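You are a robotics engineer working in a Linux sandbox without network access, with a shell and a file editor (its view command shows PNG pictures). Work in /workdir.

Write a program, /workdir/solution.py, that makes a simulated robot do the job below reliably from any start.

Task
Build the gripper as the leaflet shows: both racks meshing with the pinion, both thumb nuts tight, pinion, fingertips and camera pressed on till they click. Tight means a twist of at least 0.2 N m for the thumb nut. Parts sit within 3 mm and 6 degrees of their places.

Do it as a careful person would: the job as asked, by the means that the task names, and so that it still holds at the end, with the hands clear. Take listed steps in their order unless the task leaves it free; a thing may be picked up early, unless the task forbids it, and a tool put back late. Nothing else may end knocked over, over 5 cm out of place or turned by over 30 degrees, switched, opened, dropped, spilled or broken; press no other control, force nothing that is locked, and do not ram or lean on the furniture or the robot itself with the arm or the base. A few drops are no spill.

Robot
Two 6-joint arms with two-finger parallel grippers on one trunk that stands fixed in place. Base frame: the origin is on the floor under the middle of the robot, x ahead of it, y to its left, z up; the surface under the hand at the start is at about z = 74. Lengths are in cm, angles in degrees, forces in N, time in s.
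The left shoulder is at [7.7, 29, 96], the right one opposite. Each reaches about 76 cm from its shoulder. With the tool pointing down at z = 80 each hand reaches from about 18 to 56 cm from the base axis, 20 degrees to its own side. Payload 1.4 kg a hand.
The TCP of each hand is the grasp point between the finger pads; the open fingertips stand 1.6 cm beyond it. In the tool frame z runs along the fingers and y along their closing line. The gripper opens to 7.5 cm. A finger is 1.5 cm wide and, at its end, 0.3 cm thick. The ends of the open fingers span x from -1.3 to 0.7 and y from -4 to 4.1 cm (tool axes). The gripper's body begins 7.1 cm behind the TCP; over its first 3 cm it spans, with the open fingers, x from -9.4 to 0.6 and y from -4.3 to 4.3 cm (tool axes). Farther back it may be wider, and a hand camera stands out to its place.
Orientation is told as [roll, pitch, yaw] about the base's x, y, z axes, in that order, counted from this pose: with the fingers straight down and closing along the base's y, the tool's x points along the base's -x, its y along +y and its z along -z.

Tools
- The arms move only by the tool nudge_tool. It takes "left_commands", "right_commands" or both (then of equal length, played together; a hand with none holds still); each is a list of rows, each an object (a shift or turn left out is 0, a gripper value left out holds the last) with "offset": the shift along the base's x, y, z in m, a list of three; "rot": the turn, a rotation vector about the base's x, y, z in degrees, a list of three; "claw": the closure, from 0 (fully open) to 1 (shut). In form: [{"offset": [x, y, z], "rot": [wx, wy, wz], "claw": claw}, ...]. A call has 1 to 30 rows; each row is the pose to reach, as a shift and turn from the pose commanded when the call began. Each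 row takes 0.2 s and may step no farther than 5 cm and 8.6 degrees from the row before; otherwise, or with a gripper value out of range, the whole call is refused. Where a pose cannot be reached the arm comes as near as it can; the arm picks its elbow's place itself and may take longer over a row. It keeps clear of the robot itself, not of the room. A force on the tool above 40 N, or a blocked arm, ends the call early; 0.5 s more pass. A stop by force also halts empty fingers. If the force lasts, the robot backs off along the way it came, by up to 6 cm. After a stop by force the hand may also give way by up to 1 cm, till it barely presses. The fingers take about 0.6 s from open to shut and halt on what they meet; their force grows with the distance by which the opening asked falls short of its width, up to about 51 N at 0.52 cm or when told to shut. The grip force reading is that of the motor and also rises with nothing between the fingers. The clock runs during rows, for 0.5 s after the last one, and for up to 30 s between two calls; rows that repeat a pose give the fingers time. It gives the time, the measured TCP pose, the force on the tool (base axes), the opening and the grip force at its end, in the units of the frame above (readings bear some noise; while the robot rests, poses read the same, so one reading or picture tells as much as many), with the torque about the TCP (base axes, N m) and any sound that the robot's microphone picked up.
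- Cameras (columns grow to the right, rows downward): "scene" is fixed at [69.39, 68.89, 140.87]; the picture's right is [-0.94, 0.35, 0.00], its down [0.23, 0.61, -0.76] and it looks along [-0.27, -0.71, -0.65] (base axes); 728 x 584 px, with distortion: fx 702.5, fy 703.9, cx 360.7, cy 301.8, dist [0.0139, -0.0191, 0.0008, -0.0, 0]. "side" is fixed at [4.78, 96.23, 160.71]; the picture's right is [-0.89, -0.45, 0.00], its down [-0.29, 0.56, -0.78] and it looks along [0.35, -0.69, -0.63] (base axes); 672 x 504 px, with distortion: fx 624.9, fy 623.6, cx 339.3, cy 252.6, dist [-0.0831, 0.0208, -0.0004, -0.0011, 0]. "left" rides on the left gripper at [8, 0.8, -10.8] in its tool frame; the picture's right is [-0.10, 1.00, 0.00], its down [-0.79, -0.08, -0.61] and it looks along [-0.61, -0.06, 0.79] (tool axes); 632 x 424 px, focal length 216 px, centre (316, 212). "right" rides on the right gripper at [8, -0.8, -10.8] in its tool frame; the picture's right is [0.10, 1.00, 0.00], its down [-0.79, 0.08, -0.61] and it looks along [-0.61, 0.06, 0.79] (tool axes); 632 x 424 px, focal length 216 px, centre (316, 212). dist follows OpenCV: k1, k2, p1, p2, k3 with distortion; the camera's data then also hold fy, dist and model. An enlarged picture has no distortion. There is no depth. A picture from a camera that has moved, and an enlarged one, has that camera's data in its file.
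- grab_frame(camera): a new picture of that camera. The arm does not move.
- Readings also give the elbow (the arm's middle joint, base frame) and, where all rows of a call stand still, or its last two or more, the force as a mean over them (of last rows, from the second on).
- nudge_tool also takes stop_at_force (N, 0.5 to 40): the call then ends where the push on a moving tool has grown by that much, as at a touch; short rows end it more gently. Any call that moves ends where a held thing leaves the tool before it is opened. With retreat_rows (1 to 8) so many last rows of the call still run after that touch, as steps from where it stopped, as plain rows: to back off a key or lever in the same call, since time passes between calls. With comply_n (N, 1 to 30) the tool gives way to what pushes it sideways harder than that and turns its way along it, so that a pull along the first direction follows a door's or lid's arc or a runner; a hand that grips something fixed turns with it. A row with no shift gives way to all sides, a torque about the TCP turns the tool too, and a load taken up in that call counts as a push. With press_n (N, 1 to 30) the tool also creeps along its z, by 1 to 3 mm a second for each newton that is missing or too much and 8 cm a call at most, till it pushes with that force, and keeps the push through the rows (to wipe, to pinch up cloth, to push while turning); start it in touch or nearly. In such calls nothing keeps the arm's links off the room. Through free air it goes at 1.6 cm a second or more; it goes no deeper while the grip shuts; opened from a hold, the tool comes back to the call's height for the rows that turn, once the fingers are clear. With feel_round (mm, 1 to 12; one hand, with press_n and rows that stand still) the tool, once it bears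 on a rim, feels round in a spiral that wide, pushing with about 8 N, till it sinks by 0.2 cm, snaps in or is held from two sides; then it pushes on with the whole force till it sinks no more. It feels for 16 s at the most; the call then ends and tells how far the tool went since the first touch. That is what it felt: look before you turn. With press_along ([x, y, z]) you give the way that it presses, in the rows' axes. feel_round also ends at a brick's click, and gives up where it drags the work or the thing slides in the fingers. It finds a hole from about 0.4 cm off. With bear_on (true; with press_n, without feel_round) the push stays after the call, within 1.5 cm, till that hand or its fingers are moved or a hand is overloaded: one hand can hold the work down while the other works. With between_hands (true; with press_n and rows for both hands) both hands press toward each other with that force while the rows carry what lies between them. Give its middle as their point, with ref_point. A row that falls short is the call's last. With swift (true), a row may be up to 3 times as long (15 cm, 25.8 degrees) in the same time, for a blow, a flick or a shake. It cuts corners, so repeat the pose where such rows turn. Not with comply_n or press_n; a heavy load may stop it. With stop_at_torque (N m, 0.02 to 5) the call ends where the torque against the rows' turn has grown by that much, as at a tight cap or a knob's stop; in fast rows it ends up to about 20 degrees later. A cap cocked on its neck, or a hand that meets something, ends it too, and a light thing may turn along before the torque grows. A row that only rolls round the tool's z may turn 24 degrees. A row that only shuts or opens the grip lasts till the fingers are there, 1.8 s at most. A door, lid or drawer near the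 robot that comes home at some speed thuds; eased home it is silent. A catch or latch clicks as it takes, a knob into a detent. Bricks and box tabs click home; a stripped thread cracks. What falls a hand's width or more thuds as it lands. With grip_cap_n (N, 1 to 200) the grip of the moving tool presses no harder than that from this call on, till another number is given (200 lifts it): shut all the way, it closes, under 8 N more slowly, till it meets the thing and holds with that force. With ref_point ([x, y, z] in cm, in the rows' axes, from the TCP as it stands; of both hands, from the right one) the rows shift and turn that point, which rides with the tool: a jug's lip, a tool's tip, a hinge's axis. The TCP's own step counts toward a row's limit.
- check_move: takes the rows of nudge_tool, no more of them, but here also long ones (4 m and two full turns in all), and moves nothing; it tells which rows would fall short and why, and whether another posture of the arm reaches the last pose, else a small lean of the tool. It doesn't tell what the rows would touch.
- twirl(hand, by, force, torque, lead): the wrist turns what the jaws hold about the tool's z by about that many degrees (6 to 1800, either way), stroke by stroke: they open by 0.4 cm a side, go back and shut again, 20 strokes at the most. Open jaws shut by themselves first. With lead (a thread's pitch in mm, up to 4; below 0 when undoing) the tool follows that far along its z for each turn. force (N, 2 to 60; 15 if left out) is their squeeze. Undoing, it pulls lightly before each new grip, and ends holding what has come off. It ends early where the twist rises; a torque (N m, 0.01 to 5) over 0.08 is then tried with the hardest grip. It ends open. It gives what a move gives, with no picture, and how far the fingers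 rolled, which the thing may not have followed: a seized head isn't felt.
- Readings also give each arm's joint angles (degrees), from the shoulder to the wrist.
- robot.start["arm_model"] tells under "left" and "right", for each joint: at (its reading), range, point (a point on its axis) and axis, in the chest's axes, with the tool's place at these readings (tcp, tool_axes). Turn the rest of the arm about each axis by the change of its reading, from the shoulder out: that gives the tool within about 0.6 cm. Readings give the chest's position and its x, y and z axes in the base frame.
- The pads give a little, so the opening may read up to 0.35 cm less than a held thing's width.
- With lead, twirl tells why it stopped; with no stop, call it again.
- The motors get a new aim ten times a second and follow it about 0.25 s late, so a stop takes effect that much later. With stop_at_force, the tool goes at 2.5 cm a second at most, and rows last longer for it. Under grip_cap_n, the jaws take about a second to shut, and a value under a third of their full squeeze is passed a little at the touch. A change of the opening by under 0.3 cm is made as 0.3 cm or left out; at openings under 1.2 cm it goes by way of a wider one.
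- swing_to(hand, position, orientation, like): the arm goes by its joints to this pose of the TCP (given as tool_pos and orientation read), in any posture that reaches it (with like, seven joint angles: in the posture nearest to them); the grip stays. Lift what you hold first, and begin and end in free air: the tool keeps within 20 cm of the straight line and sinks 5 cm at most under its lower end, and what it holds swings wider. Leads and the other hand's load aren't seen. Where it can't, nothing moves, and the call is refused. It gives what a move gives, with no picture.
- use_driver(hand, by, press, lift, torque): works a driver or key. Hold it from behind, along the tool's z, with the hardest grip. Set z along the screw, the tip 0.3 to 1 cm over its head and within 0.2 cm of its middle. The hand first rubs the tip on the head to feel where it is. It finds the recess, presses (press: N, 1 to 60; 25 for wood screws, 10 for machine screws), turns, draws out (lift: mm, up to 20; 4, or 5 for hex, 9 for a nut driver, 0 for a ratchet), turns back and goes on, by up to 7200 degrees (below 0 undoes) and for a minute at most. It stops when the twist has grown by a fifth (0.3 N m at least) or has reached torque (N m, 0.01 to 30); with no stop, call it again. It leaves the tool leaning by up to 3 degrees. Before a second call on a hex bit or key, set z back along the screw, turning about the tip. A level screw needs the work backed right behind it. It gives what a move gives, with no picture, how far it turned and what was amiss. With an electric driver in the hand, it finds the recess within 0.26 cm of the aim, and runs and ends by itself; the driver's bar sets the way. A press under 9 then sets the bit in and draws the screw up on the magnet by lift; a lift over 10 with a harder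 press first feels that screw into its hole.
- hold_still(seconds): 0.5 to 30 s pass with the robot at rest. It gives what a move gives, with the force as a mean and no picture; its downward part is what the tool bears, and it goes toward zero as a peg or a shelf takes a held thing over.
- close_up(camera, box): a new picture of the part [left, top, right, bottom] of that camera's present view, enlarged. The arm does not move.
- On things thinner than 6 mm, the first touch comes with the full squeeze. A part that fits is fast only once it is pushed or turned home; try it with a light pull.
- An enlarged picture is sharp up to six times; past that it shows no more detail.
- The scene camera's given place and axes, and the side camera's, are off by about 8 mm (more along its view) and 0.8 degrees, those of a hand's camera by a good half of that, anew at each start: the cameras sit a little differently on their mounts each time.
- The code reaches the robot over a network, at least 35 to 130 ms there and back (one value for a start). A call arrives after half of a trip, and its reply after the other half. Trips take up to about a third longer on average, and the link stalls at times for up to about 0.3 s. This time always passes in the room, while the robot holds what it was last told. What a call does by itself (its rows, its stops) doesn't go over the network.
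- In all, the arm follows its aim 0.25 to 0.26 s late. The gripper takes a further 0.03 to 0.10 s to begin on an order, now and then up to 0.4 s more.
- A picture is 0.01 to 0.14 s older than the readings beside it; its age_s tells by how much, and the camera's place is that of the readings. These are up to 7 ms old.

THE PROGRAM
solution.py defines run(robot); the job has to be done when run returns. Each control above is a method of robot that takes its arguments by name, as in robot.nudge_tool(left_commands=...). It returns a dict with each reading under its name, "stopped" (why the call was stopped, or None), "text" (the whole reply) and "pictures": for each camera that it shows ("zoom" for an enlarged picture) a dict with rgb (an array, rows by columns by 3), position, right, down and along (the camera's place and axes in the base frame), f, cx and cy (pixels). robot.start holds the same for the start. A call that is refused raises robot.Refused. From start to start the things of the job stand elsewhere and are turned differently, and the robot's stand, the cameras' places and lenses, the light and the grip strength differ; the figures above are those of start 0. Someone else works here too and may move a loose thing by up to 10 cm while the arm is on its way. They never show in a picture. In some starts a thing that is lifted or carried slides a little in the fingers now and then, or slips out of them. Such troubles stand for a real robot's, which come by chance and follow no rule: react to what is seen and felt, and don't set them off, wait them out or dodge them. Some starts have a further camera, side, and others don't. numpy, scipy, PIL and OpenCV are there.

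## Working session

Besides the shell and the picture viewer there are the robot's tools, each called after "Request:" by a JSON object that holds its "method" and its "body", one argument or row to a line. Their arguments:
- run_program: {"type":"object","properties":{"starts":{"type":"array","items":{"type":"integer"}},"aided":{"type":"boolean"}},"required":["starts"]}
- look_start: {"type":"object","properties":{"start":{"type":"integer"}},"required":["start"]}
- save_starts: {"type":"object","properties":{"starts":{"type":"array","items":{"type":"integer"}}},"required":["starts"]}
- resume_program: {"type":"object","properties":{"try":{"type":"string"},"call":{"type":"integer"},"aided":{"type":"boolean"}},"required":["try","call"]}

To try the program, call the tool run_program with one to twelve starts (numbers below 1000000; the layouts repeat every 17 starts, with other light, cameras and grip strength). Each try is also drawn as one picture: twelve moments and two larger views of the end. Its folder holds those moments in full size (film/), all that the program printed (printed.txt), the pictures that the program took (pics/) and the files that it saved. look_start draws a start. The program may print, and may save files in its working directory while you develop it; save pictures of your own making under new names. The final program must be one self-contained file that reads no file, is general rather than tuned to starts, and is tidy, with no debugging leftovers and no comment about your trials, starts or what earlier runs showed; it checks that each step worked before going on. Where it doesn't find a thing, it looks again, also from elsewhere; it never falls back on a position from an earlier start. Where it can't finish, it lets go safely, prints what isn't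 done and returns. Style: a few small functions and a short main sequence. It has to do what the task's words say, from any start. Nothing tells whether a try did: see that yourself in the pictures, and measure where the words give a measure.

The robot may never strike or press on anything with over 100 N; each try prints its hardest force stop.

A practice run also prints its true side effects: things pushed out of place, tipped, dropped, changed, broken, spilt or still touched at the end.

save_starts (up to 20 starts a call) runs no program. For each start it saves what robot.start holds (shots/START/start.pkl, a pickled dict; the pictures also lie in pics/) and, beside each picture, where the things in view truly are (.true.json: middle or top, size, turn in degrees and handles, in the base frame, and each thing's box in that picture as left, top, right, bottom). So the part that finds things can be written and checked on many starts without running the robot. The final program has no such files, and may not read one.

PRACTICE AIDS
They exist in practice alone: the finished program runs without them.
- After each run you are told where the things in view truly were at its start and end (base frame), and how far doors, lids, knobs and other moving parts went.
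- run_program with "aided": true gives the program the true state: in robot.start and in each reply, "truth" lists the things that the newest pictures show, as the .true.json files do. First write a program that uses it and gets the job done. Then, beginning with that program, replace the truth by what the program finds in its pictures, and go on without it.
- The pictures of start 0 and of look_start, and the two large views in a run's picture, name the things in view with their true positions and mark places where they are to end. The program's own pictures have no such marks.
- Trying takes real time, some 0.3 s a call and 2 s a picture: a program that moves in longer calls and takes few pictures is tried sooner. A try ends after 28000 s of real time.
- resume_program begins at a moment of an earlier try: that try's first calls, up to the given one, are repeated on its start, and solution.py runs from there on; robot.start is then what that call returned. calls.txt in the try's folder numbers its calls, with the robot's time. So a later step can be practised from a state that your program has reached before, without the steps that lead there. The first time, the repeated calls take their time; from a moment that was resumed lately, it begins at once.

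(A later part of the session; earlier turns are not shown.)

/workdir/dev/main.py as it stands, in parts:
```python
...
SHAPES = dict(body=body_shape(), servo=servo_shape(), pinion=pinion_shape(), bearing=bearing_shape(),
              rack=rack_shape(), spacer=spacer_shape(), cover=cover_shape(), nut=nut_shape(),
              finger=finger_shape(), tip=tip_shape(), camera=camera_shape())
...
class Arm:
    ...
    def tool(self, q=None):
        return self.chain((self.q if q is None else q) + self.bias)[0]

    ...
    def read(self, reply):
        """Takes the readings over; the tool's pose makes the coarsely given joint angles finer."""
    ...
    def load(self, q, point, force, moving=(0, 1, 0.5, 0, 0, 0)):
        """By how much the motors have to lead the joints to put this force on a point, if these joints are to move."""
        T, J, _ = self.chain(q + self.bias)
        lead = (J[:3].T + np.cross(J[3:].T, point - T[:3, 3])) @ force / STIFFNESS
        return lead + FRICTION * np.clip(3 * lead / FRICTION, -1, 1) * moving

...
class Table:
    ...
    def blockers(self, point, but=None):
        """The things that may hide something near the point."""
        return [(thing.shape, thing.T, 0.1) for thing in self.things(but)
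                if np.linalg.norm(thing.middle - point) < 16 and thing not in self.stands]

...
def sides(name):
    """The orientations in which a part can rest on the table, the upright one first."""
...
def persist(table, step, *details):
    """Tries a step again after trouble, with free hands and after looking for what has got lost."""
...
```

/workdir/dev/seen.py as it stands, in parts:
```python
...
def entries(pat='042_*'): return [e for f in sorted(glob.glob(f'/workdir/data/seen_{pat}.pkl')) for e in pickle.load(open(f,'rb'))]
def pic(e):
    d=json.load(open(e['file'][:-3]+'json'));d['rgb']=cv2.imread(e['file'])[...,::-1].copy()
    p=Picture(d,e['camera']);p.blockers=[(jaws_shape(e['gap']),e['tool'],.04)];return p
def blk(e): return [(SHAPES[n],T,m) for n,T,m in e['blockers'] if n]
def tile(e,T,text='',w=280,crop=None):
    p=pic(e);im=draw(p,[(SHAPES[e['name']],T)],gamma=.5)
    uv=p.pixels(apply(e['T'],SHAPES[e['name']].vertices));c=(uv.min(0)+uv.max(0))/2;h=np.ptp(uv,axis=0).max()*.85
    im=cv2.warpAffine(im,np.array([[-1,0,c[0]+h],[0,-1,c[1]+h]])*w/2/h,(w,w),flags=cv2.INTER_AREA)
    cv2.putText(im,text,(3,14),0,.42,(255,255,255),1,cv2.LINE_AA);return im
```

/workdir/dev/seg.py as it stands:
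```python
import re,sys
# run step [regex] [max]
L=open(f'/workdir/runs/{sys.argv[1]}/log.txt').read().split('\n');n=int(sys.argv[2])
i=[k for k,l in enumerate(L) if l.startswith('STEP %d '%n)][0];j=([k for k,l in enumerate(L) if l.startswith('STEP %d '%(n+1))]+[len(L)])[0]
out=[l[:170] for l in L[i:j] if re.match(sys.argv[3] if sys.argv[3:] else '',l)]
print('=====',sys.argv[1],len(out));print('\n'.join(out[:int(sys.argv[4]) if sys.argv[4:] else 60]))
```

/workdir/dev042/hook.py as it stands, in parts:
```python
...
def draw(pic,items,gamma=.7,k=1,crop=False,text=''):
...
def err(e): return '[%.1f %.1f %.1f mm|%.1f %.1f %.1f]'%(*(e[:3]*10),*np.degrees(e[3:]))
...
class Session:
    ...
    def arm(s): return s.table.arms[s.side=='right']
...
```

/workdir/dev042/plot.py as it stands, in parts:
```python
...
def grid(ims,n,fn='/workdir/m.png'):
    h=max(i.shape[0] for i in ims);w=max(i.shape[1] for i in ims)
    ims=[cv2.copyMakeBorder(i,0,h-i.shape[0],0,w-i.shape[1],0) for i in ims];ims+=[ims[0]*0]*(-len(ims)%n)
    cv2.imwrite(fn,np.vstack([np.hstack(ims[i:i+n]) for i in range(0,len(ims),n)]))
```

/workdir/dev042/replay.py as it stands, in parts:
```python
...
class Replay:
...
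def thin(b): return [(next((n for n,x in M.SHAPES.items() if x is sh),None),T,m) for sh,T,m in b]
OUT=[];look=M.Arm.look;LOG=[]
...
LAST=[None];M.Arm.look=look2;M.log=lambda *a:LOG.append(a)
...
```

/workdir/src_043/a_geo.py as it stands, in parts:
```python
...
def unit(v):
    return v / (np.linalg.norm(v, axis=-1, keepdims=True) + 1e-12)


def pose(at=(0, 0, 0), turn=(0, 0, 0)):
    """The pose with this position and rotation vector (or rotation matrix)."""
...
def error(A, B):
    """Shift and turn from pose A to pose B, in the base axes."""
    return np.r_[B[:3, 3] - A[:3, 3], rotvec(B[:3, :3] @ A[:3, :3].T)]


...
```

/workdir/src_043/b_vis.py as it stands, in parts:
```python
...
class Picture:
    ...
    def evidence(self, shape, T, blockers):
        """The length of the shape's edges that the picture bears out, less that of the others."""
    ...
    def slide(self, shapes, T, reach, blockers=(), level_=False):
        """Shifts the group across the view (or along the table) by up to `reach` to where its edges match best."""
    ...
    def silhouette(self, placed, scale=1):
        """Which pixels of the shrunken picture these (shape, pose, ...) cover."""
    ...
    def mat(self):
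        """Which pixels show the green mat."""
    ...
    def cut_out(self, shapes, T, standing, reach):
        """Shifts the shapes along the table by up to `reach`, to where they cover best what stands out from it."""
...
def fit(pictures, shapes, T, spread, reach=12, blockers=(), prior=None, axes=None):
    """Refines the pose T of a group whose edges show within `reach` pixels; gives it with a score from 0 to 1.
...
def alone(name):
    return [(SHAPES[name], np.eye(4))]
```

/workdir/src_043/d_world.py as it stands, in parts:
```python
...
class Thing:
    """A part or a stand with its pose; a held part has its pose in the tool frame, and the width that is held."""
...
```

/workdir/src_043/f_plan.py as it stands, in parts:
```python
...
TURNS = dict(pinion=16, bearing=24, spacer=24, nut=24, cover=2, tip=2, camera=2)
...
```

View /workdir/m.png

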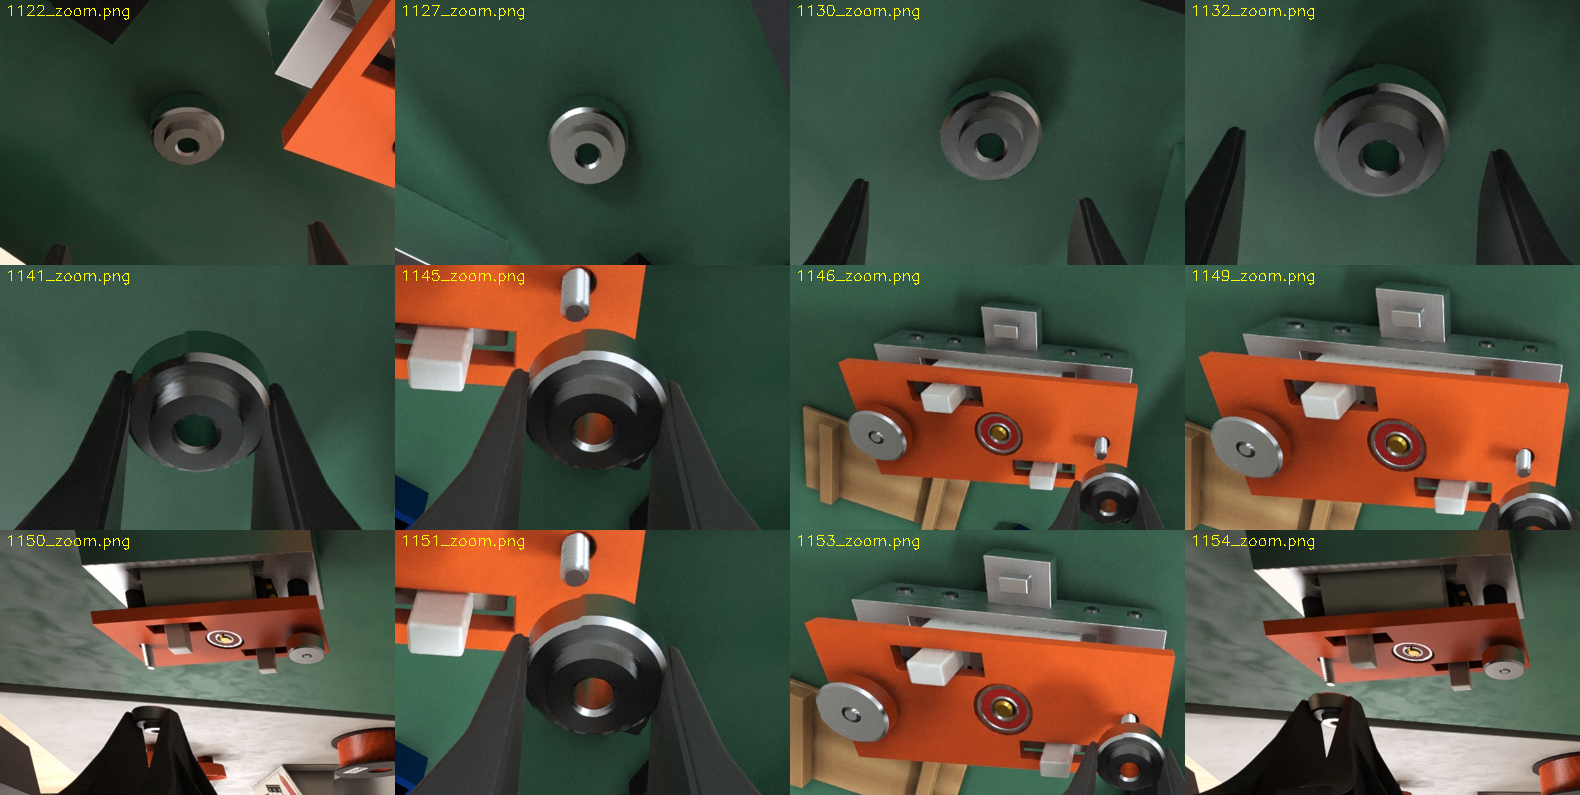

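```bash
cd /workdir && cat dev042/replay.py; ls dev042 dev | tr '\n' ' '; cat dev/seen.py; cat dev/edit.py; cat build.py
```

```text
"replays recorded runs step by step and dumps what pick and check_hold saw"
from hook import *
import re
class End(Exception): pass
class Replay:
    class Refused(Exception): pass
    def __init__(s,run):
        s.dir='/workdir/runs/'+run;s.calls={};fs=sorted((f for f in glob.glob(s.dir+'/pics/*.png') if not os.path.basename(f).startswith('000')),key=lambda f:int(os.path.basename(f).split('_')[0]));k=0
        for b in re.split(r'(?m)^#(?=\d+ )',open(s.dir+'/replies.txt').read())[1:]:
            h,t=b.split('\n',1);n,name=h.split()[:2];r=dict(text=t,stopped=None)
            for l in t.split('\n'):
                if l.startswith('stopped'): r['stopped']=l
                elif ': ' in l:
                    a,v=l.split(': ',1)
                    try: r[a]=json.loads(v)
                    except Exception: r[a]=v
            if name in('close_up','grab_frame'): r['file']=fs[k];k+=1
            s.calls[int(n)]=name,r
    def __getattr__(s,k):
        def g(**a):
            s.n+=1
            if s.n not in s.calls: raise s.Refused()
            name,r=s.calls[s.n]
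            if name!=k: raise End((s.n,name,k))
            if 'file' in r:
                d=json.load(open(r['file'][:-3]+'json'));d['rgb']=cv2.imread(r['file'])[...,::-1].copy();s.file=r['file']
                return dict(r,pictures={'zoom':d,a['camera']:d})
            return r
        return g
def thin(b): return [(next((n for n,x in M.SHAPES.items() if x is sh),None),T,m) for sh,T,m in b]
OUT=[];look=M.Arm.look;LOG=[]
def look2(arm,*a,**k):
    p=look(arm,*a,**k);p.file=R.file;p.gap=arm.gap;p.tool=arm.tool();LAST[0]=p;return p
LAST=[None];M.Arm.look=look2;M.log=lambda *a:LOG.append(a)
measure=M.measure
def measure2(arm,shapes,T,spread,slide=0.,blockers=()):
    r=measure(arm,shapes,T,spread,slide,blockers);p=LAST[0]
    OUT.append(dict(kind='pick',run=run,call=R.n,name=thin([(shapes[0][0],0,0)])[0][0],file=p.file,camera=p.camera,tool=p.tool,gap=p.gap,T=T,spread=spread,slide=slide,blockers=thin(blockers),out=r));return r
M.measure=measure2;ch=M.check_hold
def ch2(arm,others=(),blockers=()):
    T0=arm.held.T.copy();n=R.n
    try: ch(arm,others,blockers)
    finally:
        if R.n>n:
            p=LAST[0];l=[x for x in LOG if x[0]=='held'][-1]
            OUT.append(dict(kind='hold',run=run,call=R.n,name=arm.held.name,width=arm.held.width,file=p.file,camera=p.camera,tool=p.tool,gap=p.gap,T=p.tool@T0,blockers=thin(blockers),others=len(others),out=(p.tool@arm.held.T,l[3]),first=l[2]))
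M.check_hold=ch2
for run in sys.argv[1:]:
    R=Replay(run);OUT.clear()
    for fn in sorted(glob.glob(R.dir+'/*begin*.pkl'),key=lambda f:int(os.path.basename(f).split('begin')[0])):
        R.n,tb,_=pickle.load(open(fn,'rb'))
        for a in tb.arms: a.robot=R;a.reply={}
        try: M.persist(tb,M.build_in)
        except (End,M.Trouble) as e: print(run,os.path.basename(fn),repr(e))
    pickle.dump(OUT,open(f'/workdir/data/seen_{run}.pkl','wb'));print(run,len(OUT),flush=True)
dev: __pycache__ a.txt a1.py a2.py a3.py a4.py a5.py a6.py around.py b.txt bundle.py cal.py cal2.py cal3.py dims.json e10.py e11.py e12.py edit.py full.py hook.py jaw.json jawfit.py kin.py main.py models.py o1.txt o2.txt oor.py p1.py p10.py p11.py p12.py p13.py p14.py p2.py p3.py p4.py p5.py p6.py p7.py p8.py p9.py plot.py rep.py seen.py seg.py show.py st1.py st2.py st3.py t_b.py t_c.py t_c2.py t_c3.py t_c4.py t_dry.py t_help.py t_near.py t_near2.py t_near3.py t_noway.py t_nutz.py t_plan.py t_plan2.py t_plan3.py t_plan4.py t_probe.py t_probe2.py t_s1.py t_s2.py t_s3.py t_s4.py t_vis.py tail.txt tail2.txt topview.py vis.py  dev042: a.txt b.txt hook.py main.py plot.py replay.py from hook import *
from main import *
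from plot import grid
def entries(pat='042_*'): return [e for f in sorted(glob.glob(f'/workdir/data/seen_{pat}.pkl')) for e in pickle.load(open(f,'rb'))]
def pic(e):
    d=json.load(open(e['file'][:-3]+'json'));d['rgb']=cv2.imread(e['file'])[...,::-1].copy()
    p=Picture(d,e['camera']);p.blockers=[(jaws_shape(e['gap']),e['tool'],.04)];return p
def blk(e): return [(SHAPES[n],T,m) for n,T,m in e['blockers'] if n]
def tile(e,T,text='',w=280,crop=None):
    p=pic(e);im=draw(p,[(SHAPES[e['name']],T)],gamma=.5)
    uv=p.pixels(apply(e['T'],SHAPES[e['name']].vertices));c=(uv.min(0)+uv.max(0))/2;h=np.ptp(uv,axis=0).max()*.85
    im=cv2.warpAffine(im,np.array([[-1,0,c[0]+h],[0,-1,c[1]+h]])*w/2/h,(w,w),flags=cv2.INTER_AREA)
    cv2.putText(im,text,(3,14),0,.42,(255,255,255),1,cv2.LINE_AA);return im
def sub(fn,a,b,n=1):
    s=open('/workdir/src/'+fn).read();assert s.count(a)>=1,(fn,a);assert n==0 or s.count(a)==n,(fn,a,s.count(a))
    open('/workdir/src/'+fn,'w').write(s.replace(a,b))
def between(fn,a,b,new):
    s=open('/workdir/src/'+fn).read();i=s.index(a);j=s.index(b,i) if b else len(s)
    open('/workdir/src/'+fn,'w').write(s[:i]+new+s[j:])
import glob,sys,re
s='\n\n'.join(open(f).read().rstrip('\n')+'\n' for f in sorted(glob.glob('/workdir/src/*.py')))
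dev=open('/workdir/dev/tail.txt').read()
open('/workdir/dev/main.py','w').write(s+dev)
if sys.argv[1:]==['final']:
    out=[l for l in s.split('\n') if not re.match(r'\s*(log|checkpoint)\(',l) and not l.endswith('# dev')]
    open('/workdir/solution.py','w').write('\n'.join(out))
if sys.argv[1:]==['dev']:
    open('/workdir/solution.py','w').write(s+open('/workdir/dev/tail2.txt').read())
```

```bash
cd /workdir && cp -r dev042 dev043 && cp dev/main.py dev043/main.py && cat dev043/hook.py | head -40; for d in runs/04[0-3]_*; do awk -v d=$d '/^STEP/{s=$2} s&&/^identify/{print d, s, $0}' $d/log.txt; done | cut -c1-140 | grep -v 043_start61 | head -70
```

```text
"""development wrapper: records pictures, prints, and draws overlays"""
import sys,pickle,time,cv2,numpy as np,os
import main as M
np.set_printoptions(precision=2,suppress=True,linewidth=200)
NAMES={'gripper body':'body','servo':'servo','ball bearing':'bearing','cover plate':'cover','gear rack':'rack','black spacer':'spacer','gripper finger':'finger','brass pinion':'pinion','thumb nut':'nut','rubber fingertip':'tip','wrist camera':'camera'}
def draw(pic,items,gamma=.7,k=1,crop=False,text=''):
    im=cv2.resize((255*(pic.rgb[...,::-1]/255.)**gamma).astype(np.uint8),None,fx=k,fy=k,interpolation=cv2.INTER_CUBIC);U=[np.zeros((0,2))]
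    for i,(shape,T) in enumerate(items):
        P,uv,N=pic.edges(shape,T,[(s,t,.02) for j,(s,t) in enumerate(items) if j!=i]);U.append(uv)
        if not len(P): continue
        d,w=pic.steps(uv,N,2)
        for p,ok in zip((uv+.5)*k-.5,(np.abs(d)<1.3)&(w>0)): cv2.circle(im,tuple(np.round(p*16).astype(int)),10,(0,255,255) if ok else (255,0,255),-1,cv2.LINE_AA,4)
    U=np.vstack(U)*k
    if crop and len(U): a=np.maximum(U.min(0)-25,0).astype(int);b=(U.max(0)+25).astype(int);im=im[a[1]:b[1],a[0]:b[0]].copy()
    cv2.putText(im,text,(3,14),0,.45,(255,255,255),1,cv2.LINE_AA);return im
def pack(pic): return dict(rgb=pic.rgb,f=pic.f,cx=pic.centre[0]+.5,cy=pic.centre[1]+.5,right=pic.camera[:3,0],down=pic.camera[:3,1],along=pic.camera[:3,2],position=pic.camera[:3,3])
import json,glob
def true_pose(t):
    n=NAMES[t['name']];yaw=t['yaw']+dict(rack=180,finger=180,tip=255).get(n,0)
    R=M.spin(yaw)
    if t['tilt']>45 or (n in('tip','camera') and t['foot_top_z'][1]-t['foot_top_z'][0]<2): R=R@(M.spin(90,M.Y) if n=='tip' else M.spin(90,M.X))
    return n,M.raised(M.laid(n,R,np.array(t['centre'][:2])),t['foot_top_z'][0]-74)
def true_things(s):
    th={}
    for f in glob.glob(f'/workdir/shots/{s%17}/pics/*.true.json'):
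        for t in json.load(open(f))['things']: th[(t['name'],tuple(t['centre']))]=t
    return list(th.values())
def true_table(things,arms=None):
    tb=M.Table(arms)
    for t in things:
        n,T=true_pose(t)
        if n=='body': tb.body=T;continue
        tb.loose.append(M.Thing(n,T))
        if n in M.STANDS: tb.stands.append(M.Thing('stand',T,M.STANDS[n][1]))
    return tb
class Fake:
    def __init__(s,n): s.start=pickle.load(open(f'/workdir/shots/{n}/start.pkl','rb'))
def show(T):
    l=np.degrees(np.arccos(np.clip(abs(T[2,2]),0,1)));return '(%.2f %.2f %.2f y%.1f t%.1f)'%(*T[:3,3],np.degrees(np.arctan2(T[1,0],T[0,0])),l)
def err(e): return '[%.1f %.1f %.1f mm|%.1f %.1f %.1f]'%(*(e[:3]*10),*np.degrees(e[3:]))
runs/042_start36 1 identify [26.8 28.7 74.8] 5.65 [('servo', 8.4), ('servo', 8.4)]
runs/042_start36 1 identify [26.4 27.1 74.6] 5.65 [('servo', 9.1), ('servo', 8.3)]
runs/042_start36 1 identify [27.  27.4 75.4] 5.65 [('servo', 9.7), ('servo', 8.6)]
runs/042_start36 13 identify [17.5 -4.3 74.8] 3.47 [('tip', 4.0), ('tip', 3.8)]
runs/042_start36 13 identify [17.8 -4.3 74.9] 3.47 [('tip', 0.6), ('tip', 0.6)]
runs/042_start36 13 identify [17.4 -4.2 74.8] 3.51 [('tip', 3.9), ('tip', 3.8)]
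runs/042_start36 13 identify [17.8 -4.3 74.8] 3.51 [('tip', 0.9), ('tip', 0.6)]
runs/042_start36 13 identify [17.2 -4.2 74.8] 3.37 [('tip', 6.8), ('tip', 6.8)]
runs/042_start36 13 identify [17.2 -4.  74.8] 3.65 [('tip', 6.9), ('tip', 6.9)]
runs/042_start36 13 identify [17.2 -4.2 74.8] 3.42 [('tip', 6.6), ('tip', 6.6)]
runs/042_start36 13 identify [17.2 -4.1 74.8] 3.69 [('tip', 6.6), ('tip', 6.6)]
runs/042_start41 14 identify [33.4 -6.3 74.8] 3.29 [('tip', 8.0), ('tip', 5.1)]
runs/042_start42 13 identify [ 47.2 -16.2  74.8] 2.89 [('tip', 6.9), ('tip', 5.3)]
runs/042_start44 14 identify [29.3 -0.1 74.8] 3.36 [('tip', 5.4), ('tip', 5.4)]
runs/042_start46 1 identify [35.3  3.3 74.8] 4.69 [('servo', 9.2), ('servo', 9.2)]
runs/042_start46 1 identify [35.3  3.3 74.9] 4.69 [('servo', 10.6), ('servo', 10.5)]
runs/042_start46 1 identify [35.4  2.8 74.7] 4.69 [('servo', 8.8), ('servo', 8.6)]
runs/042_start46 13 identify [35.3 15.3 74.8] 3.03 [('tip', 5.9), ('tip', 5.9)]
runs/042_start47 7 identify [28.4 -2.6 74.8] 2.69 [('spacer', 2.8), ('spacer', 1.7)]
runs/042_start47 7 identify [28.2 -2.1 75.1] 2.69 [('spacer', 3.3), ('spacer', 2.1)]
runs/042_start47 14 identify [31.9 29.9 74.8] 3.19 [('tip', 4.6), ('tip', 3.4)]
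runs/042_start47 14 identify [31.9 29.7 74.5] 3.19 [('tip', 7.7), ('tip', 5.4)]
runs/042_start47 15 identify [ 35.1 -21.1  74.8] 2.98 [('camera', 4.2), ('camera', 4.2)]
runs/042_start48 8 identify [44.5  5.5 74.8] 8.27 [('cover', 33.7), ('cover', 33.7)]
runs/042_start50 5 identify [36.6  4.7 74.8] 5.33 [('rack', 14.7), ('rack', 4.2)]
runs/042_start50 5 identify [ 25.5 -27.3  74.8] 4.91 [('rack', 13.9), ('rack', 13.9)]
runs/042_start50 15 identify [32.9 28.7 74.8] 3.3 [('camera', 7.2), ('camera', 3.9)]
runs/043_start33 2 identify [56.4 12.  74.8] 3.0 [('pinion', 5.4), ('pinion', 5.4)]
runs/043_start53 14 identify [17.6 -4.2 74.8] 3.39 [('tip', 4.6), ('tip', 4.6)]
runs/043_start53 14 identify [17.8 -4.3 74.9] 3.39 [('tip', 6.1), ('tip', 6.1)]
runs/043_start56 15 identify [57.  29.4 74.8] 3.26 [('camera', 5.8), ('camera', 2.5)]
runs/043_start57 13 identify [57.8 15.5 74.8] 3.13 [('tip', 8.1), ('tip', 5.8)]
runs/043_start60 14 identify [35.3 22.4 74.8] 3.49 [('tip', 2.3), ('tip', 2.2)]
runs/043_start60 14 identify [35.3 22.3 75.2] 3.49 [('tip', 5.5), ('tip', 4.1)]
runs/043_start60 15 identify [49.6 23.8 74.8] 3.23 [('camera', 4.8), ('camera', 3.3)]
runs/043_start60 15 identify [49.9 23.9 74.6] 3.23 [('camera', 5.7), ('camera', 2.6)]awk: fatal: cannot open file `runs/040_start0/log.txt' for reading: No such file or directory
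awk: fatal: cannot open file `runs/040_start1/log.txt' for reading: No such file or directory
awk: fatal: cannot open file `runs/040_start2/log.txt' for reading: No such file or directory
awk: fatal: cannot open file `runs/040_start3/log.txt' for reading: No such file or directory
```

```bash
cd /workdir/dev043 && cat > rec.py <<'E'
"replays recorded runs and dumps what recognise saw"
import sys
src=open('replay.py').read().split("measure=M.measure")[0]
exec(src)
rec=M.recognise
def rec2(p,point,names,blockers,fallen=False,loose=.4):
    r=rec(p,point,names,blockers,fallen,loose)
    OUT.append(dict(kind='rec',run=run,call=R.n,names=names,file=p.file,camera=p.camera,tool=p.tool,gap=p.gap,point=point,blockers=thin(blockers),out=[(e,t.name,t.T) for e,t in r[:4]]));return r
M.recognise=rec2
loc=M.locate
def loc2(table,arm,thing,slide):
    T0=thing.T.copy();b=thin(table.blockers(thing.middle))
    try: loc(table,arm,thing,slide)
    finally:
        p=LAST[0];l=[x for x in LOG if x[0]=='pick'][-1]
        OUT.append(dict(kind='pick',run=run,call=R.n,name=thing.name,file=p.file,camera=p.camera,tool=p.tool,gap=p.gap,T=T0,slide=slide,blockers=b,out=(thing.T.copy(),l[1],l[2])))
M.locate=loc2
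ch=M.check_hold
def ch2(arm,others=(),blockers=()):
    T0=arm.held.T.copy();n=R.n
    try: ch(arm,others,blockers)
    finally:
        if R.n>n:
            p=LAST[0];l=[x for x in LOG if x[0]=='held'][-1]
            OUT.append(dict(kind='hold',run=run,call=R.n,name=arm.held.name,width=arm.held.width,file=p.file,camera=p.camera,tool=p.tool,gap=p.gap,T=p.tool@T0,blockers=thin(blockers),others=[(o.file,o.camera) for o in others],out=(p.tool@arm.held.T,l[3]),first=l[2]))
M.check_hold=ch2
for a in sys.argv[1:]:
    run,steps=a.split(':');steps=[int(x) for x in steps.split(',')]
    R=Replay(run);OUT.clear()
    for fn in sorted(glob.glob(R.dir+'/*begin*.pkl'),key=lambda f:int(os.path.basename(f).split('begin')[0])):
        if int(os.path.basename(fn).split('begin')[0]) not in steps: continue
        R.n,tb,_=pickle.load(open(fn,'rb'))
        for a in tb.arms: a.robot=R;a.reply={}
        try: M.persist(tb,M.build_in)
        except (End,M.Trouble) as e: print(run,os.path.basename(fn),repr(e))
    pickle.dump(OUT,open(f'/workdir/data/seen_{run}.pkl','wb'));print(run,len(OUT),flush=True)
E
(time python3 rec.py 043_start61:2,9,10 > a.txt 2>&1 &) ; python3 rec.py 043_start60:13,14,15 043_start53:14 043_start56:15 043_start57:13 043_start33:2 2>&1 | tail; cat a.txt
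cd ../dev && python3 - <<'E'
from hook import *
from main import *
for n in SHAPES:
    print(n,[(s[2,:3].round(2).tolist()) for s in sides(n)])
E
```

```text
043_start60 53
043_start53 20
043_start56 14
043_start57 19
043_start33 11
body [[0.0, 0.0, 1.0], [-0.97, 0.0, -0.25], [0.97, 0.0, -0.25], [1.0, 0.0, 0.0], [-0.0, -1.0, 0.0], [-1.0, 0.0, 0.0], [0.0, 0.76, -0.65], [-0.0, -0.85, -0.52], [-0.0, 0.0, -1.0]]
servo [[0.0, 0.0, 1.0], [0.63, 0.0, -0.77], [-0.21, 0.0, -0.98], [-0.97, 0.0, 0.24], [0.0, 1.0, 0.0], [0.97, 0.0, 0.24], [-0.0, -1.0, 0.0]]
pinion [[0.0, 0.0, 1.0], [-0.58, 0.12, -0.81], [0.2, 0.98, 0.0], [-0.0, 0.0, -1.0]]
bearing [[0.0, 0.0, 1.0], [0.97, 0.26, 0.0]]
rack [[0.0, 0.0, 1.0], [0.0, 1.0, 0.0], [1.0, 0.0, 0.0], [0.43, 0.0, -0.9], [-1.0, 0.0, 0.0], [-0.93, 0.0, -0.37]]
spacer [[0.0, 0.0, 1.0], [0.26, 0.97, 0.0]]
cover [[0.0, 0.0, 1.0], [0.0, 1.0, 0.0], [1.0, 0.0, 0.0], [-0.0, 0.0, -1.0]]
nut [[0.0, 0.0, 1.0], [-0.71, -0.71, 0.0], [-0.72, 0.19, 0.66], [-0.0, 0.0, -1.0]]
finger [[0.0, 0.0, 1.0], [0.0, 0.92, -0.38], [-0.99, 0.0, -0.12], [0.99, 0.0, -0.12], [-0.0, 0.0, -1.0], [-0.0, -1.0, 0.0]]
tip [[0.0, 0.0, 1.0], [0.0, 1.0, 0.0], [-1.0, 0.0, 0.0], [-0.0, 0.0, -1.0]]
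camera [[0.0, 0.0, 1.0], [1.0, 0.0, 0.0], [0.0, 1.0, 0.0], [-0.0, 0.0, -1.0]]
```

```bash
cd /workdir/dev && cat > t_a.py <<'E'
from seen import *
ims=[]
for e in entries('043_*'):
    if e['kind']=='pick' and e['out'][1]<0.5 and '61' not in e['run']:
        p=pic(e);im=draw(p,[(SHAPES[e['name']],e['T'])],gamma=.5);im=cv2.resize(im,(395,265),interpolation=cv2.INTER_AREA)
        cv2.putText(im,f"{e['run']} {e['call']} {e['name']} s{e['out'][1]:.2f} e{e['out'][2]:.1f} sl{e['slide']}",(3,14),0,.42,(255,255,255),1,cv2.LINE_AA);ims.append(im)
grid(ims[:16],4)
E
python3 t_a.py; cat ../dev043/a.txt
```

```text
(no output)
```

View /workdir/m.png

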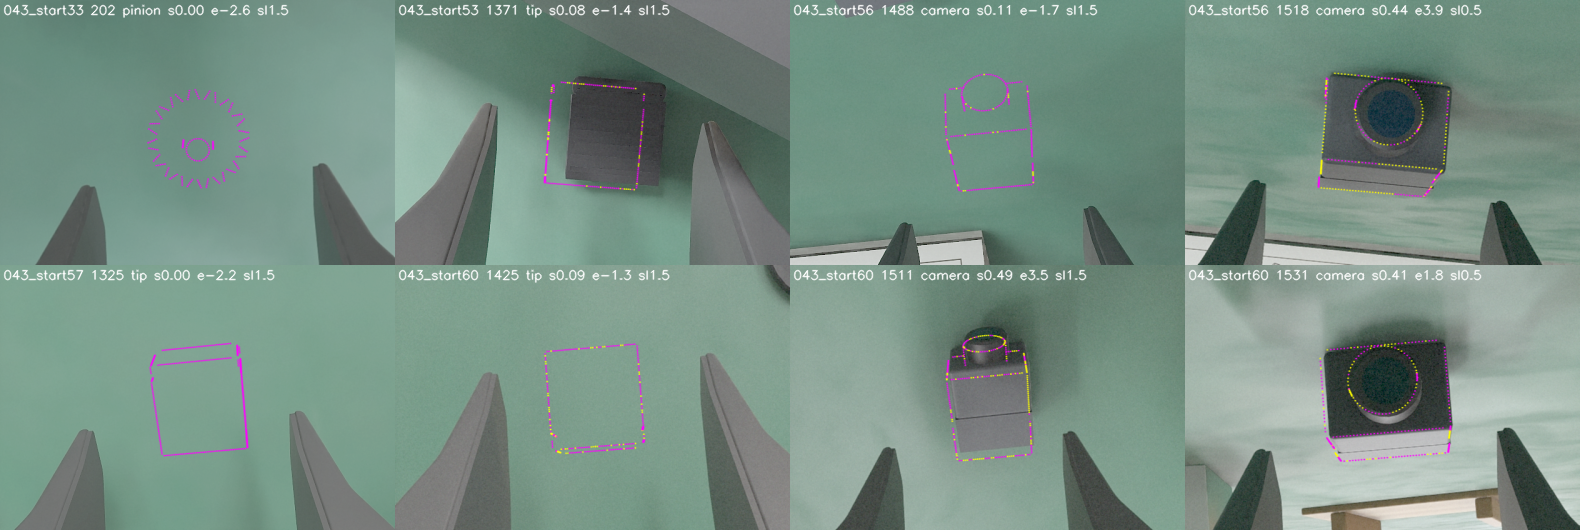

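```bash
cd /workdir/dev && cat > t_a.py <<'E'
from seen import *
ims=[]
for e in entries('043_start53')+entries('043_start60'):
    if e['kind']=='pick' and e['call'] in (1371,1531):
        picture=pic(e);name=e['name'];shapes=alone(name);blockers=blk(e);thing=Thing(name,e['T']);slide=e['slide']
        ray = unit(thing.middle - picture.camera[:3, 3]);print(ray,thing.middle,picture.camera[:3,3],len(blockers))
        for depth, along_table in ((0, True), (0, False), (-0.7, False), (0.7, False)):
            start,m = picture.slide(shapes, pose(depth * ray) @ thing.T, slide, blockers, along_table)
            T, score = fit([picture], shapes, start, [0.4, 0.4, 0.15, 0.006, 0.006, .1], 12, blockers, axes=np.eye(4))
            ev=picture.evidence(thing.shape, T, blockers)
            print(depth,along_table,m,err(error(thing.T,start)),err(error(thing.T,T)),score,ev)
            ims.append(cv2.resize(draw(picture,[(thing.shape,T)],gamma=.5),(395,265),interpolation=cv2.INTER_AREA))
grid(ims[:16],4)
E
python3 t_a.py; cat ../dev043/a.txt; python3 seg.py 043_start53 14 'pick|==|TROUB|ident|put|settled' 30
```

```text
[ 0.    0.07 -1.  ] [17.96 -4.73 74.76] [17.92 -6.03 93.39] 0
0 True 0.4911401867866516 [20.1 -5.8 0.0 mm|0.0 0.0 0.0] [20.0 -5.9 0.0 mm|-0.0 0.0 0.5] 0.06528909553848737 -1.687922270885715
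0 False 0.4911401867866516 [19.9 -5.8 0.9 mm|0.0 0.0 0.0] [20.4 -5.8 0.9 mm|0.0 0.0 -1.0] 0.06981380095039558 -1.5466751761127764
-0.7 False 0.5075016617774963 [19.4 -5.4 7.9 mm|0.0 0.0 0.0] [20.0 -6.4 7.9 mm|0.0 0.0 -2.2] 0.0784910311206029 -1.4414480556362785
0.7 False 0.4152204394340515 [20.5 -6.2 -6.1 mm|0.0 0.0 0.0] [20.6 -6.3 -6.1 mm|-0.0 0.0 1.1] 0.053526793096987706 -1.644526202433715
[-0.04 -0.97 -0.24] [49.81 23.72 74.55] [50.41 38.61 78.17] 2
0 True 0.4394310712814331 [0.9 15.9 0.0 mm|0.0 0.0 0.0] [0.3 11.7 -0.9 mm|-0.1 -0.0 -0.5] 0.22572573110705516 -0.8231263323769872
0 False 0.4394310712814331 [0.3 0.3 -4.1 mm|0.0 0.0 0.0] [1.3 -0.5 -4.8 mm|0.5 -0.0 1.8] 0.4053509462099134 1.781003199491051
-0.7 False 0.38298922777175903 [0.6 7.1 -2.6 mm|0.0 0.0 0.0] [1.2 2.8 -4.2 mm|0.1 -0.2 2.1] 0.372992360152182 0.7893718675152366
0.7 False 0.40726232528686523 [0.5 -6.6 -5.9 mm|0.0 0.0 0.0] [1.4 -1.5 -5.0 mm|0.4 -0.1 2.2] 0.45068345084542133 1.7071944481354662
===== 043_start53 18
== tip right 3 w 2.28 at [18. -5. 75.] lean -30 -30
pick 0.08 -1.44 [20.0 -6.4 7.9 0.0 0.0 -2.2]
TROUBLE the tip is not where it was call 1371 t 1781.8
identify [17.6 -4.2 74.8] 3.39 [('tip', 4.6), ('tip', 4.6)]
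identify [17.8 -4.3 74.9] 3.39 [('tip', 6.1), ('tip', 6.1)]
== tip left 3 w 2.28 at [18. -5. 75.] lean -30 -30
pick 0.57 3.11 [-2.1 1.4 -0.2 -0.0 0.0 0.3]
settled [-0.7 -0.2 1.2 -0.0 -0.0 -0.1]
put [-0.3 -0.8 1.5 -0.1 0.3 0.1]
== tip left 2 w 2.28 at [35. 31. 75.] lean 50 -40
pick 0.75 4.42 [-0.1 0.0 -5.1 0.5 0.3 0.3]
pick 0.75 4.58 [0.1 -0.0 0.0 0.1 0.0 0.1]
settled [3.1 1.7 0.6 0.3 -0.9 0.0]
put [-1.1 -1.7 -2.3 -0.2 0.3 -0.2]
== tip left 1 w 2.28 at [35. 31. 75.] lean 0 -1
pick 0.74 5.18 [4.2 1.1 -2.8 0.4 0.4 -0.3]
pick 0.71 5.0 [-0.1 -0.5 -0.6 0.4 0.2 0.2]
settled [0.9 -0.4 1.0 0.0 -0.3 -0.1]
```

View /workdir/m.png

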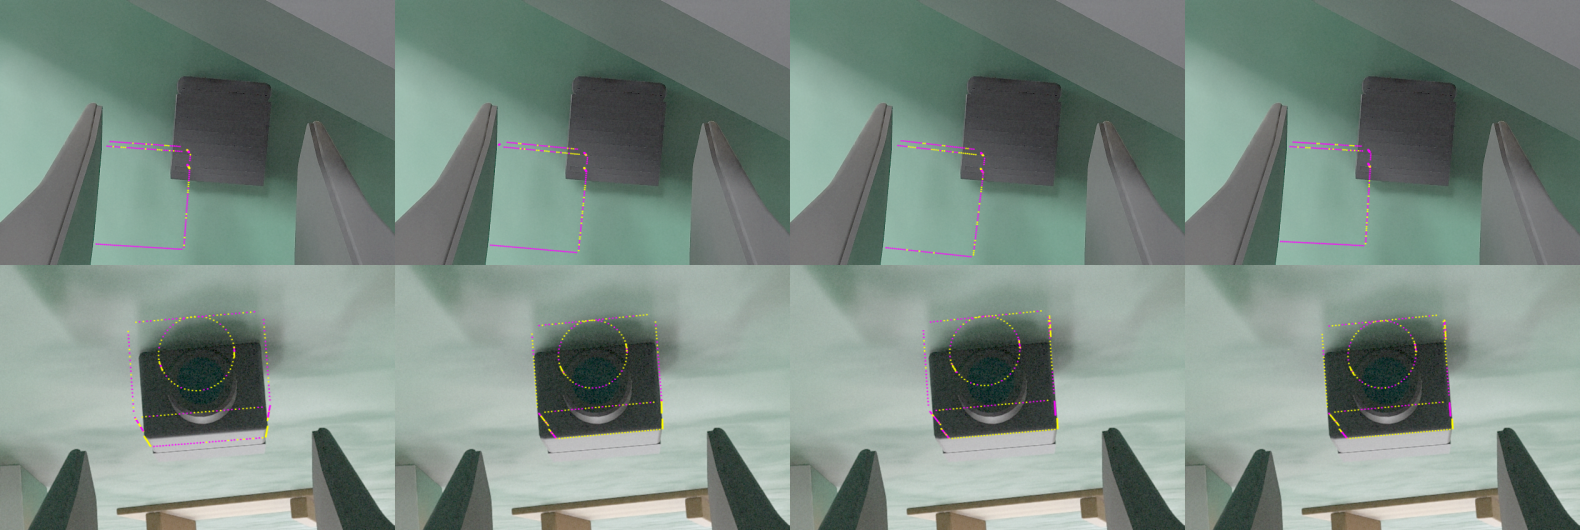

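```bash
cd /workdir/dev && cat ../dev043/a.txt; cat > t_a.py <<'E'
from seen import *
import time
rows=[]
E=[e for e in entries('04*') if e['kind']=='pick' and '043_start61' not in e['run']]
print(len(E))
for e in E[int(sys.argv[1])::2]:
        picture=pic(e);name=e['name'];shapes=alone(name);blockers=blk(e);thing=Thing(name,e['T']);slide=e['slide']
        ray = unit(thing.middle - picture.camera[:3, 3])
        turn = 1e-3 if TURNS.get(thing.name) == 24 and thing.T[2, 2] > 0.9 else 0.1
        starts=[picture.slide(shapes, pose(depth * ray) @ thing.T, slide, blockers, along_table)[0] for depth, along_table in ((0, True), (0, False), (-0.7, False), (0.7, False))]
        starts.append(thing.T)
        scale=4
        standing = cv2.resize(1 - 2 * picture.mat().astype(np.float32), picture.size // scale, interpolation=cv2.INTER_AREA)
        standing *= 1 - picture.silhouette([*picture.blockers, *blockers], scale)
        c=picture.cut_out([thing.shape],thing.T,standing,slide)[0]
        starts.append(c)
        starts.append(picture.slide(shapes,pose(1.4*ray)@thing.T,slide,blockers)[0])
        out=[]
        for start in starts:
            T, score = fit([picture], shapes, start, [0.4, 0.4, 0.15, 0.006, 0.006, turn], 12, blockers, axes=np.eye(4))
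            out.append((picture.evidence(thing.shape, T, blockers),score,T))
        rows.append((e,out))
pickle.dump(rows,open(f'/workdir/data/loc{sys.argv[1]}.pkl','wb'))
E
(python3 t_a.py 0 > o1.txt 2>&1 &); time python3 t_a.py 1; sleep 5; cat o1.txt
```

```text
043_start61 10begin_993.pkl Trouble('the nut does not sit in its place')
043_start61 240
592
592
real	1m2.798s
user	1m1.639s
sys	0m0.408s
```

```bash
cd /workdir/dev && cat > t_b.py <<'E'
from seen import *
rows=pickle.load(open('/workdir/data/loc0.pkl','rb'))+pickle.load(open('/workdir/data/loc1.pkl','rb'))
W=np.array([1.15,1,1,1,1.15,1.15,1])
ev=np.array([[o[0] for o in out] for e,out in rows]);sc=np.array([[o[1] for o in out] for e,out in rows])
best=ev.max(1);ok=best>1.5
print(len(rows),ok.sum())
for sel in ([0,1,2,3],[0,1,2,3,4],[0,1,2,3,5],[0,1,2,3,4,5],[0,1,2,3,6],[0,1,4,5],[0,1,2,3,4,5,6],[1,2,3,4,5]):
    b=ev[:,sel].max(1);print(sel,[(int(((b<f*best)&ok).sum())) for f in (.9,.75,.5)])
ims=[]
for k in np.flatnonzero(ok&(ev[:,:4].max(1)<.85*best)):
    e,out=rows[k];a=(ev[k]*W)[:4].argmax();b=(ev[k]*W).argmax()
    print(e['run'],e['call'],e['name'],ev[k].round(1),err(error(out[a][2],out[b][2])))
    ims+=[tile(e,out[a][2],f"{e['run'][-2:]} {e['call']} old {ev[k,a]:.1f}",190),tile(e,out[b][2],f"new{b} {ev[k,b]:.1f}",190)]
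grid(ims[:32],8)
E
python3 t_b.py
```

```text
592 576
[0, 1, 2, 3] [9, 3, 3]
[0, 1, 2, 3, 4] [4, 1, 1]
[0, 1, 2, 3, 5] [2, 0, 0]
[0, 1, 2, 3, 4, 5] [1, 0, 0]
[0, 1, 2, 3, 6] [8, 3, 3]
[0, 1, 4, 5] [8, 1, 0]
[0, 1, 2, 3, 4, 5, 6] [0, 0, 0]
[1, 2, 3, 4, 5] [1, 0, 0]
042_start35 1440 camera [ 1.5  2.2  1.5  2.2 -0.   2.6  0.8] [0.0 -0.0 0.2 mm|-0.7 0.2 -0.2]
042_start46 1447 tip [ 1.6  1.3  0.9  0.2 -0.3  1.9  1. ] [-0.4 -0.6 1.5 mm|-0.3 0.2 -0.1]
042_start37 145 servo [4.2 4.  1.7 1.8 8.6 8.7 1.3] [-1.1 -0.8 0.6 mm|-0.3 0.3 -0.1]
042_start44 1510 camera [2.8 2.9 2.9 2.9 1.6 2.8 3.5] [-0.0 0.3 0.0 mm|-1.1 0.0 0.1]
042_start46 441 rack [ 3.2  6.5  3.2  8.7 11.6 11.6  9. ] [0.2 5.1 0.9 mm|0.3 -0.0 -0.1]
043_start53 1371 tip [-1.7 -1.5 -1.4 -1.6 -1.   2.4  0.9] [-23.5 10.4 -5.0 mm|0.3 0.2 2.3]
043_start60 1531 camera [-0.8  1.8  0.8  1.7  3.9  3.9  0.8] [-1.0 -1.5 4.7 mm|-0.2 0.1 -2.0]
```

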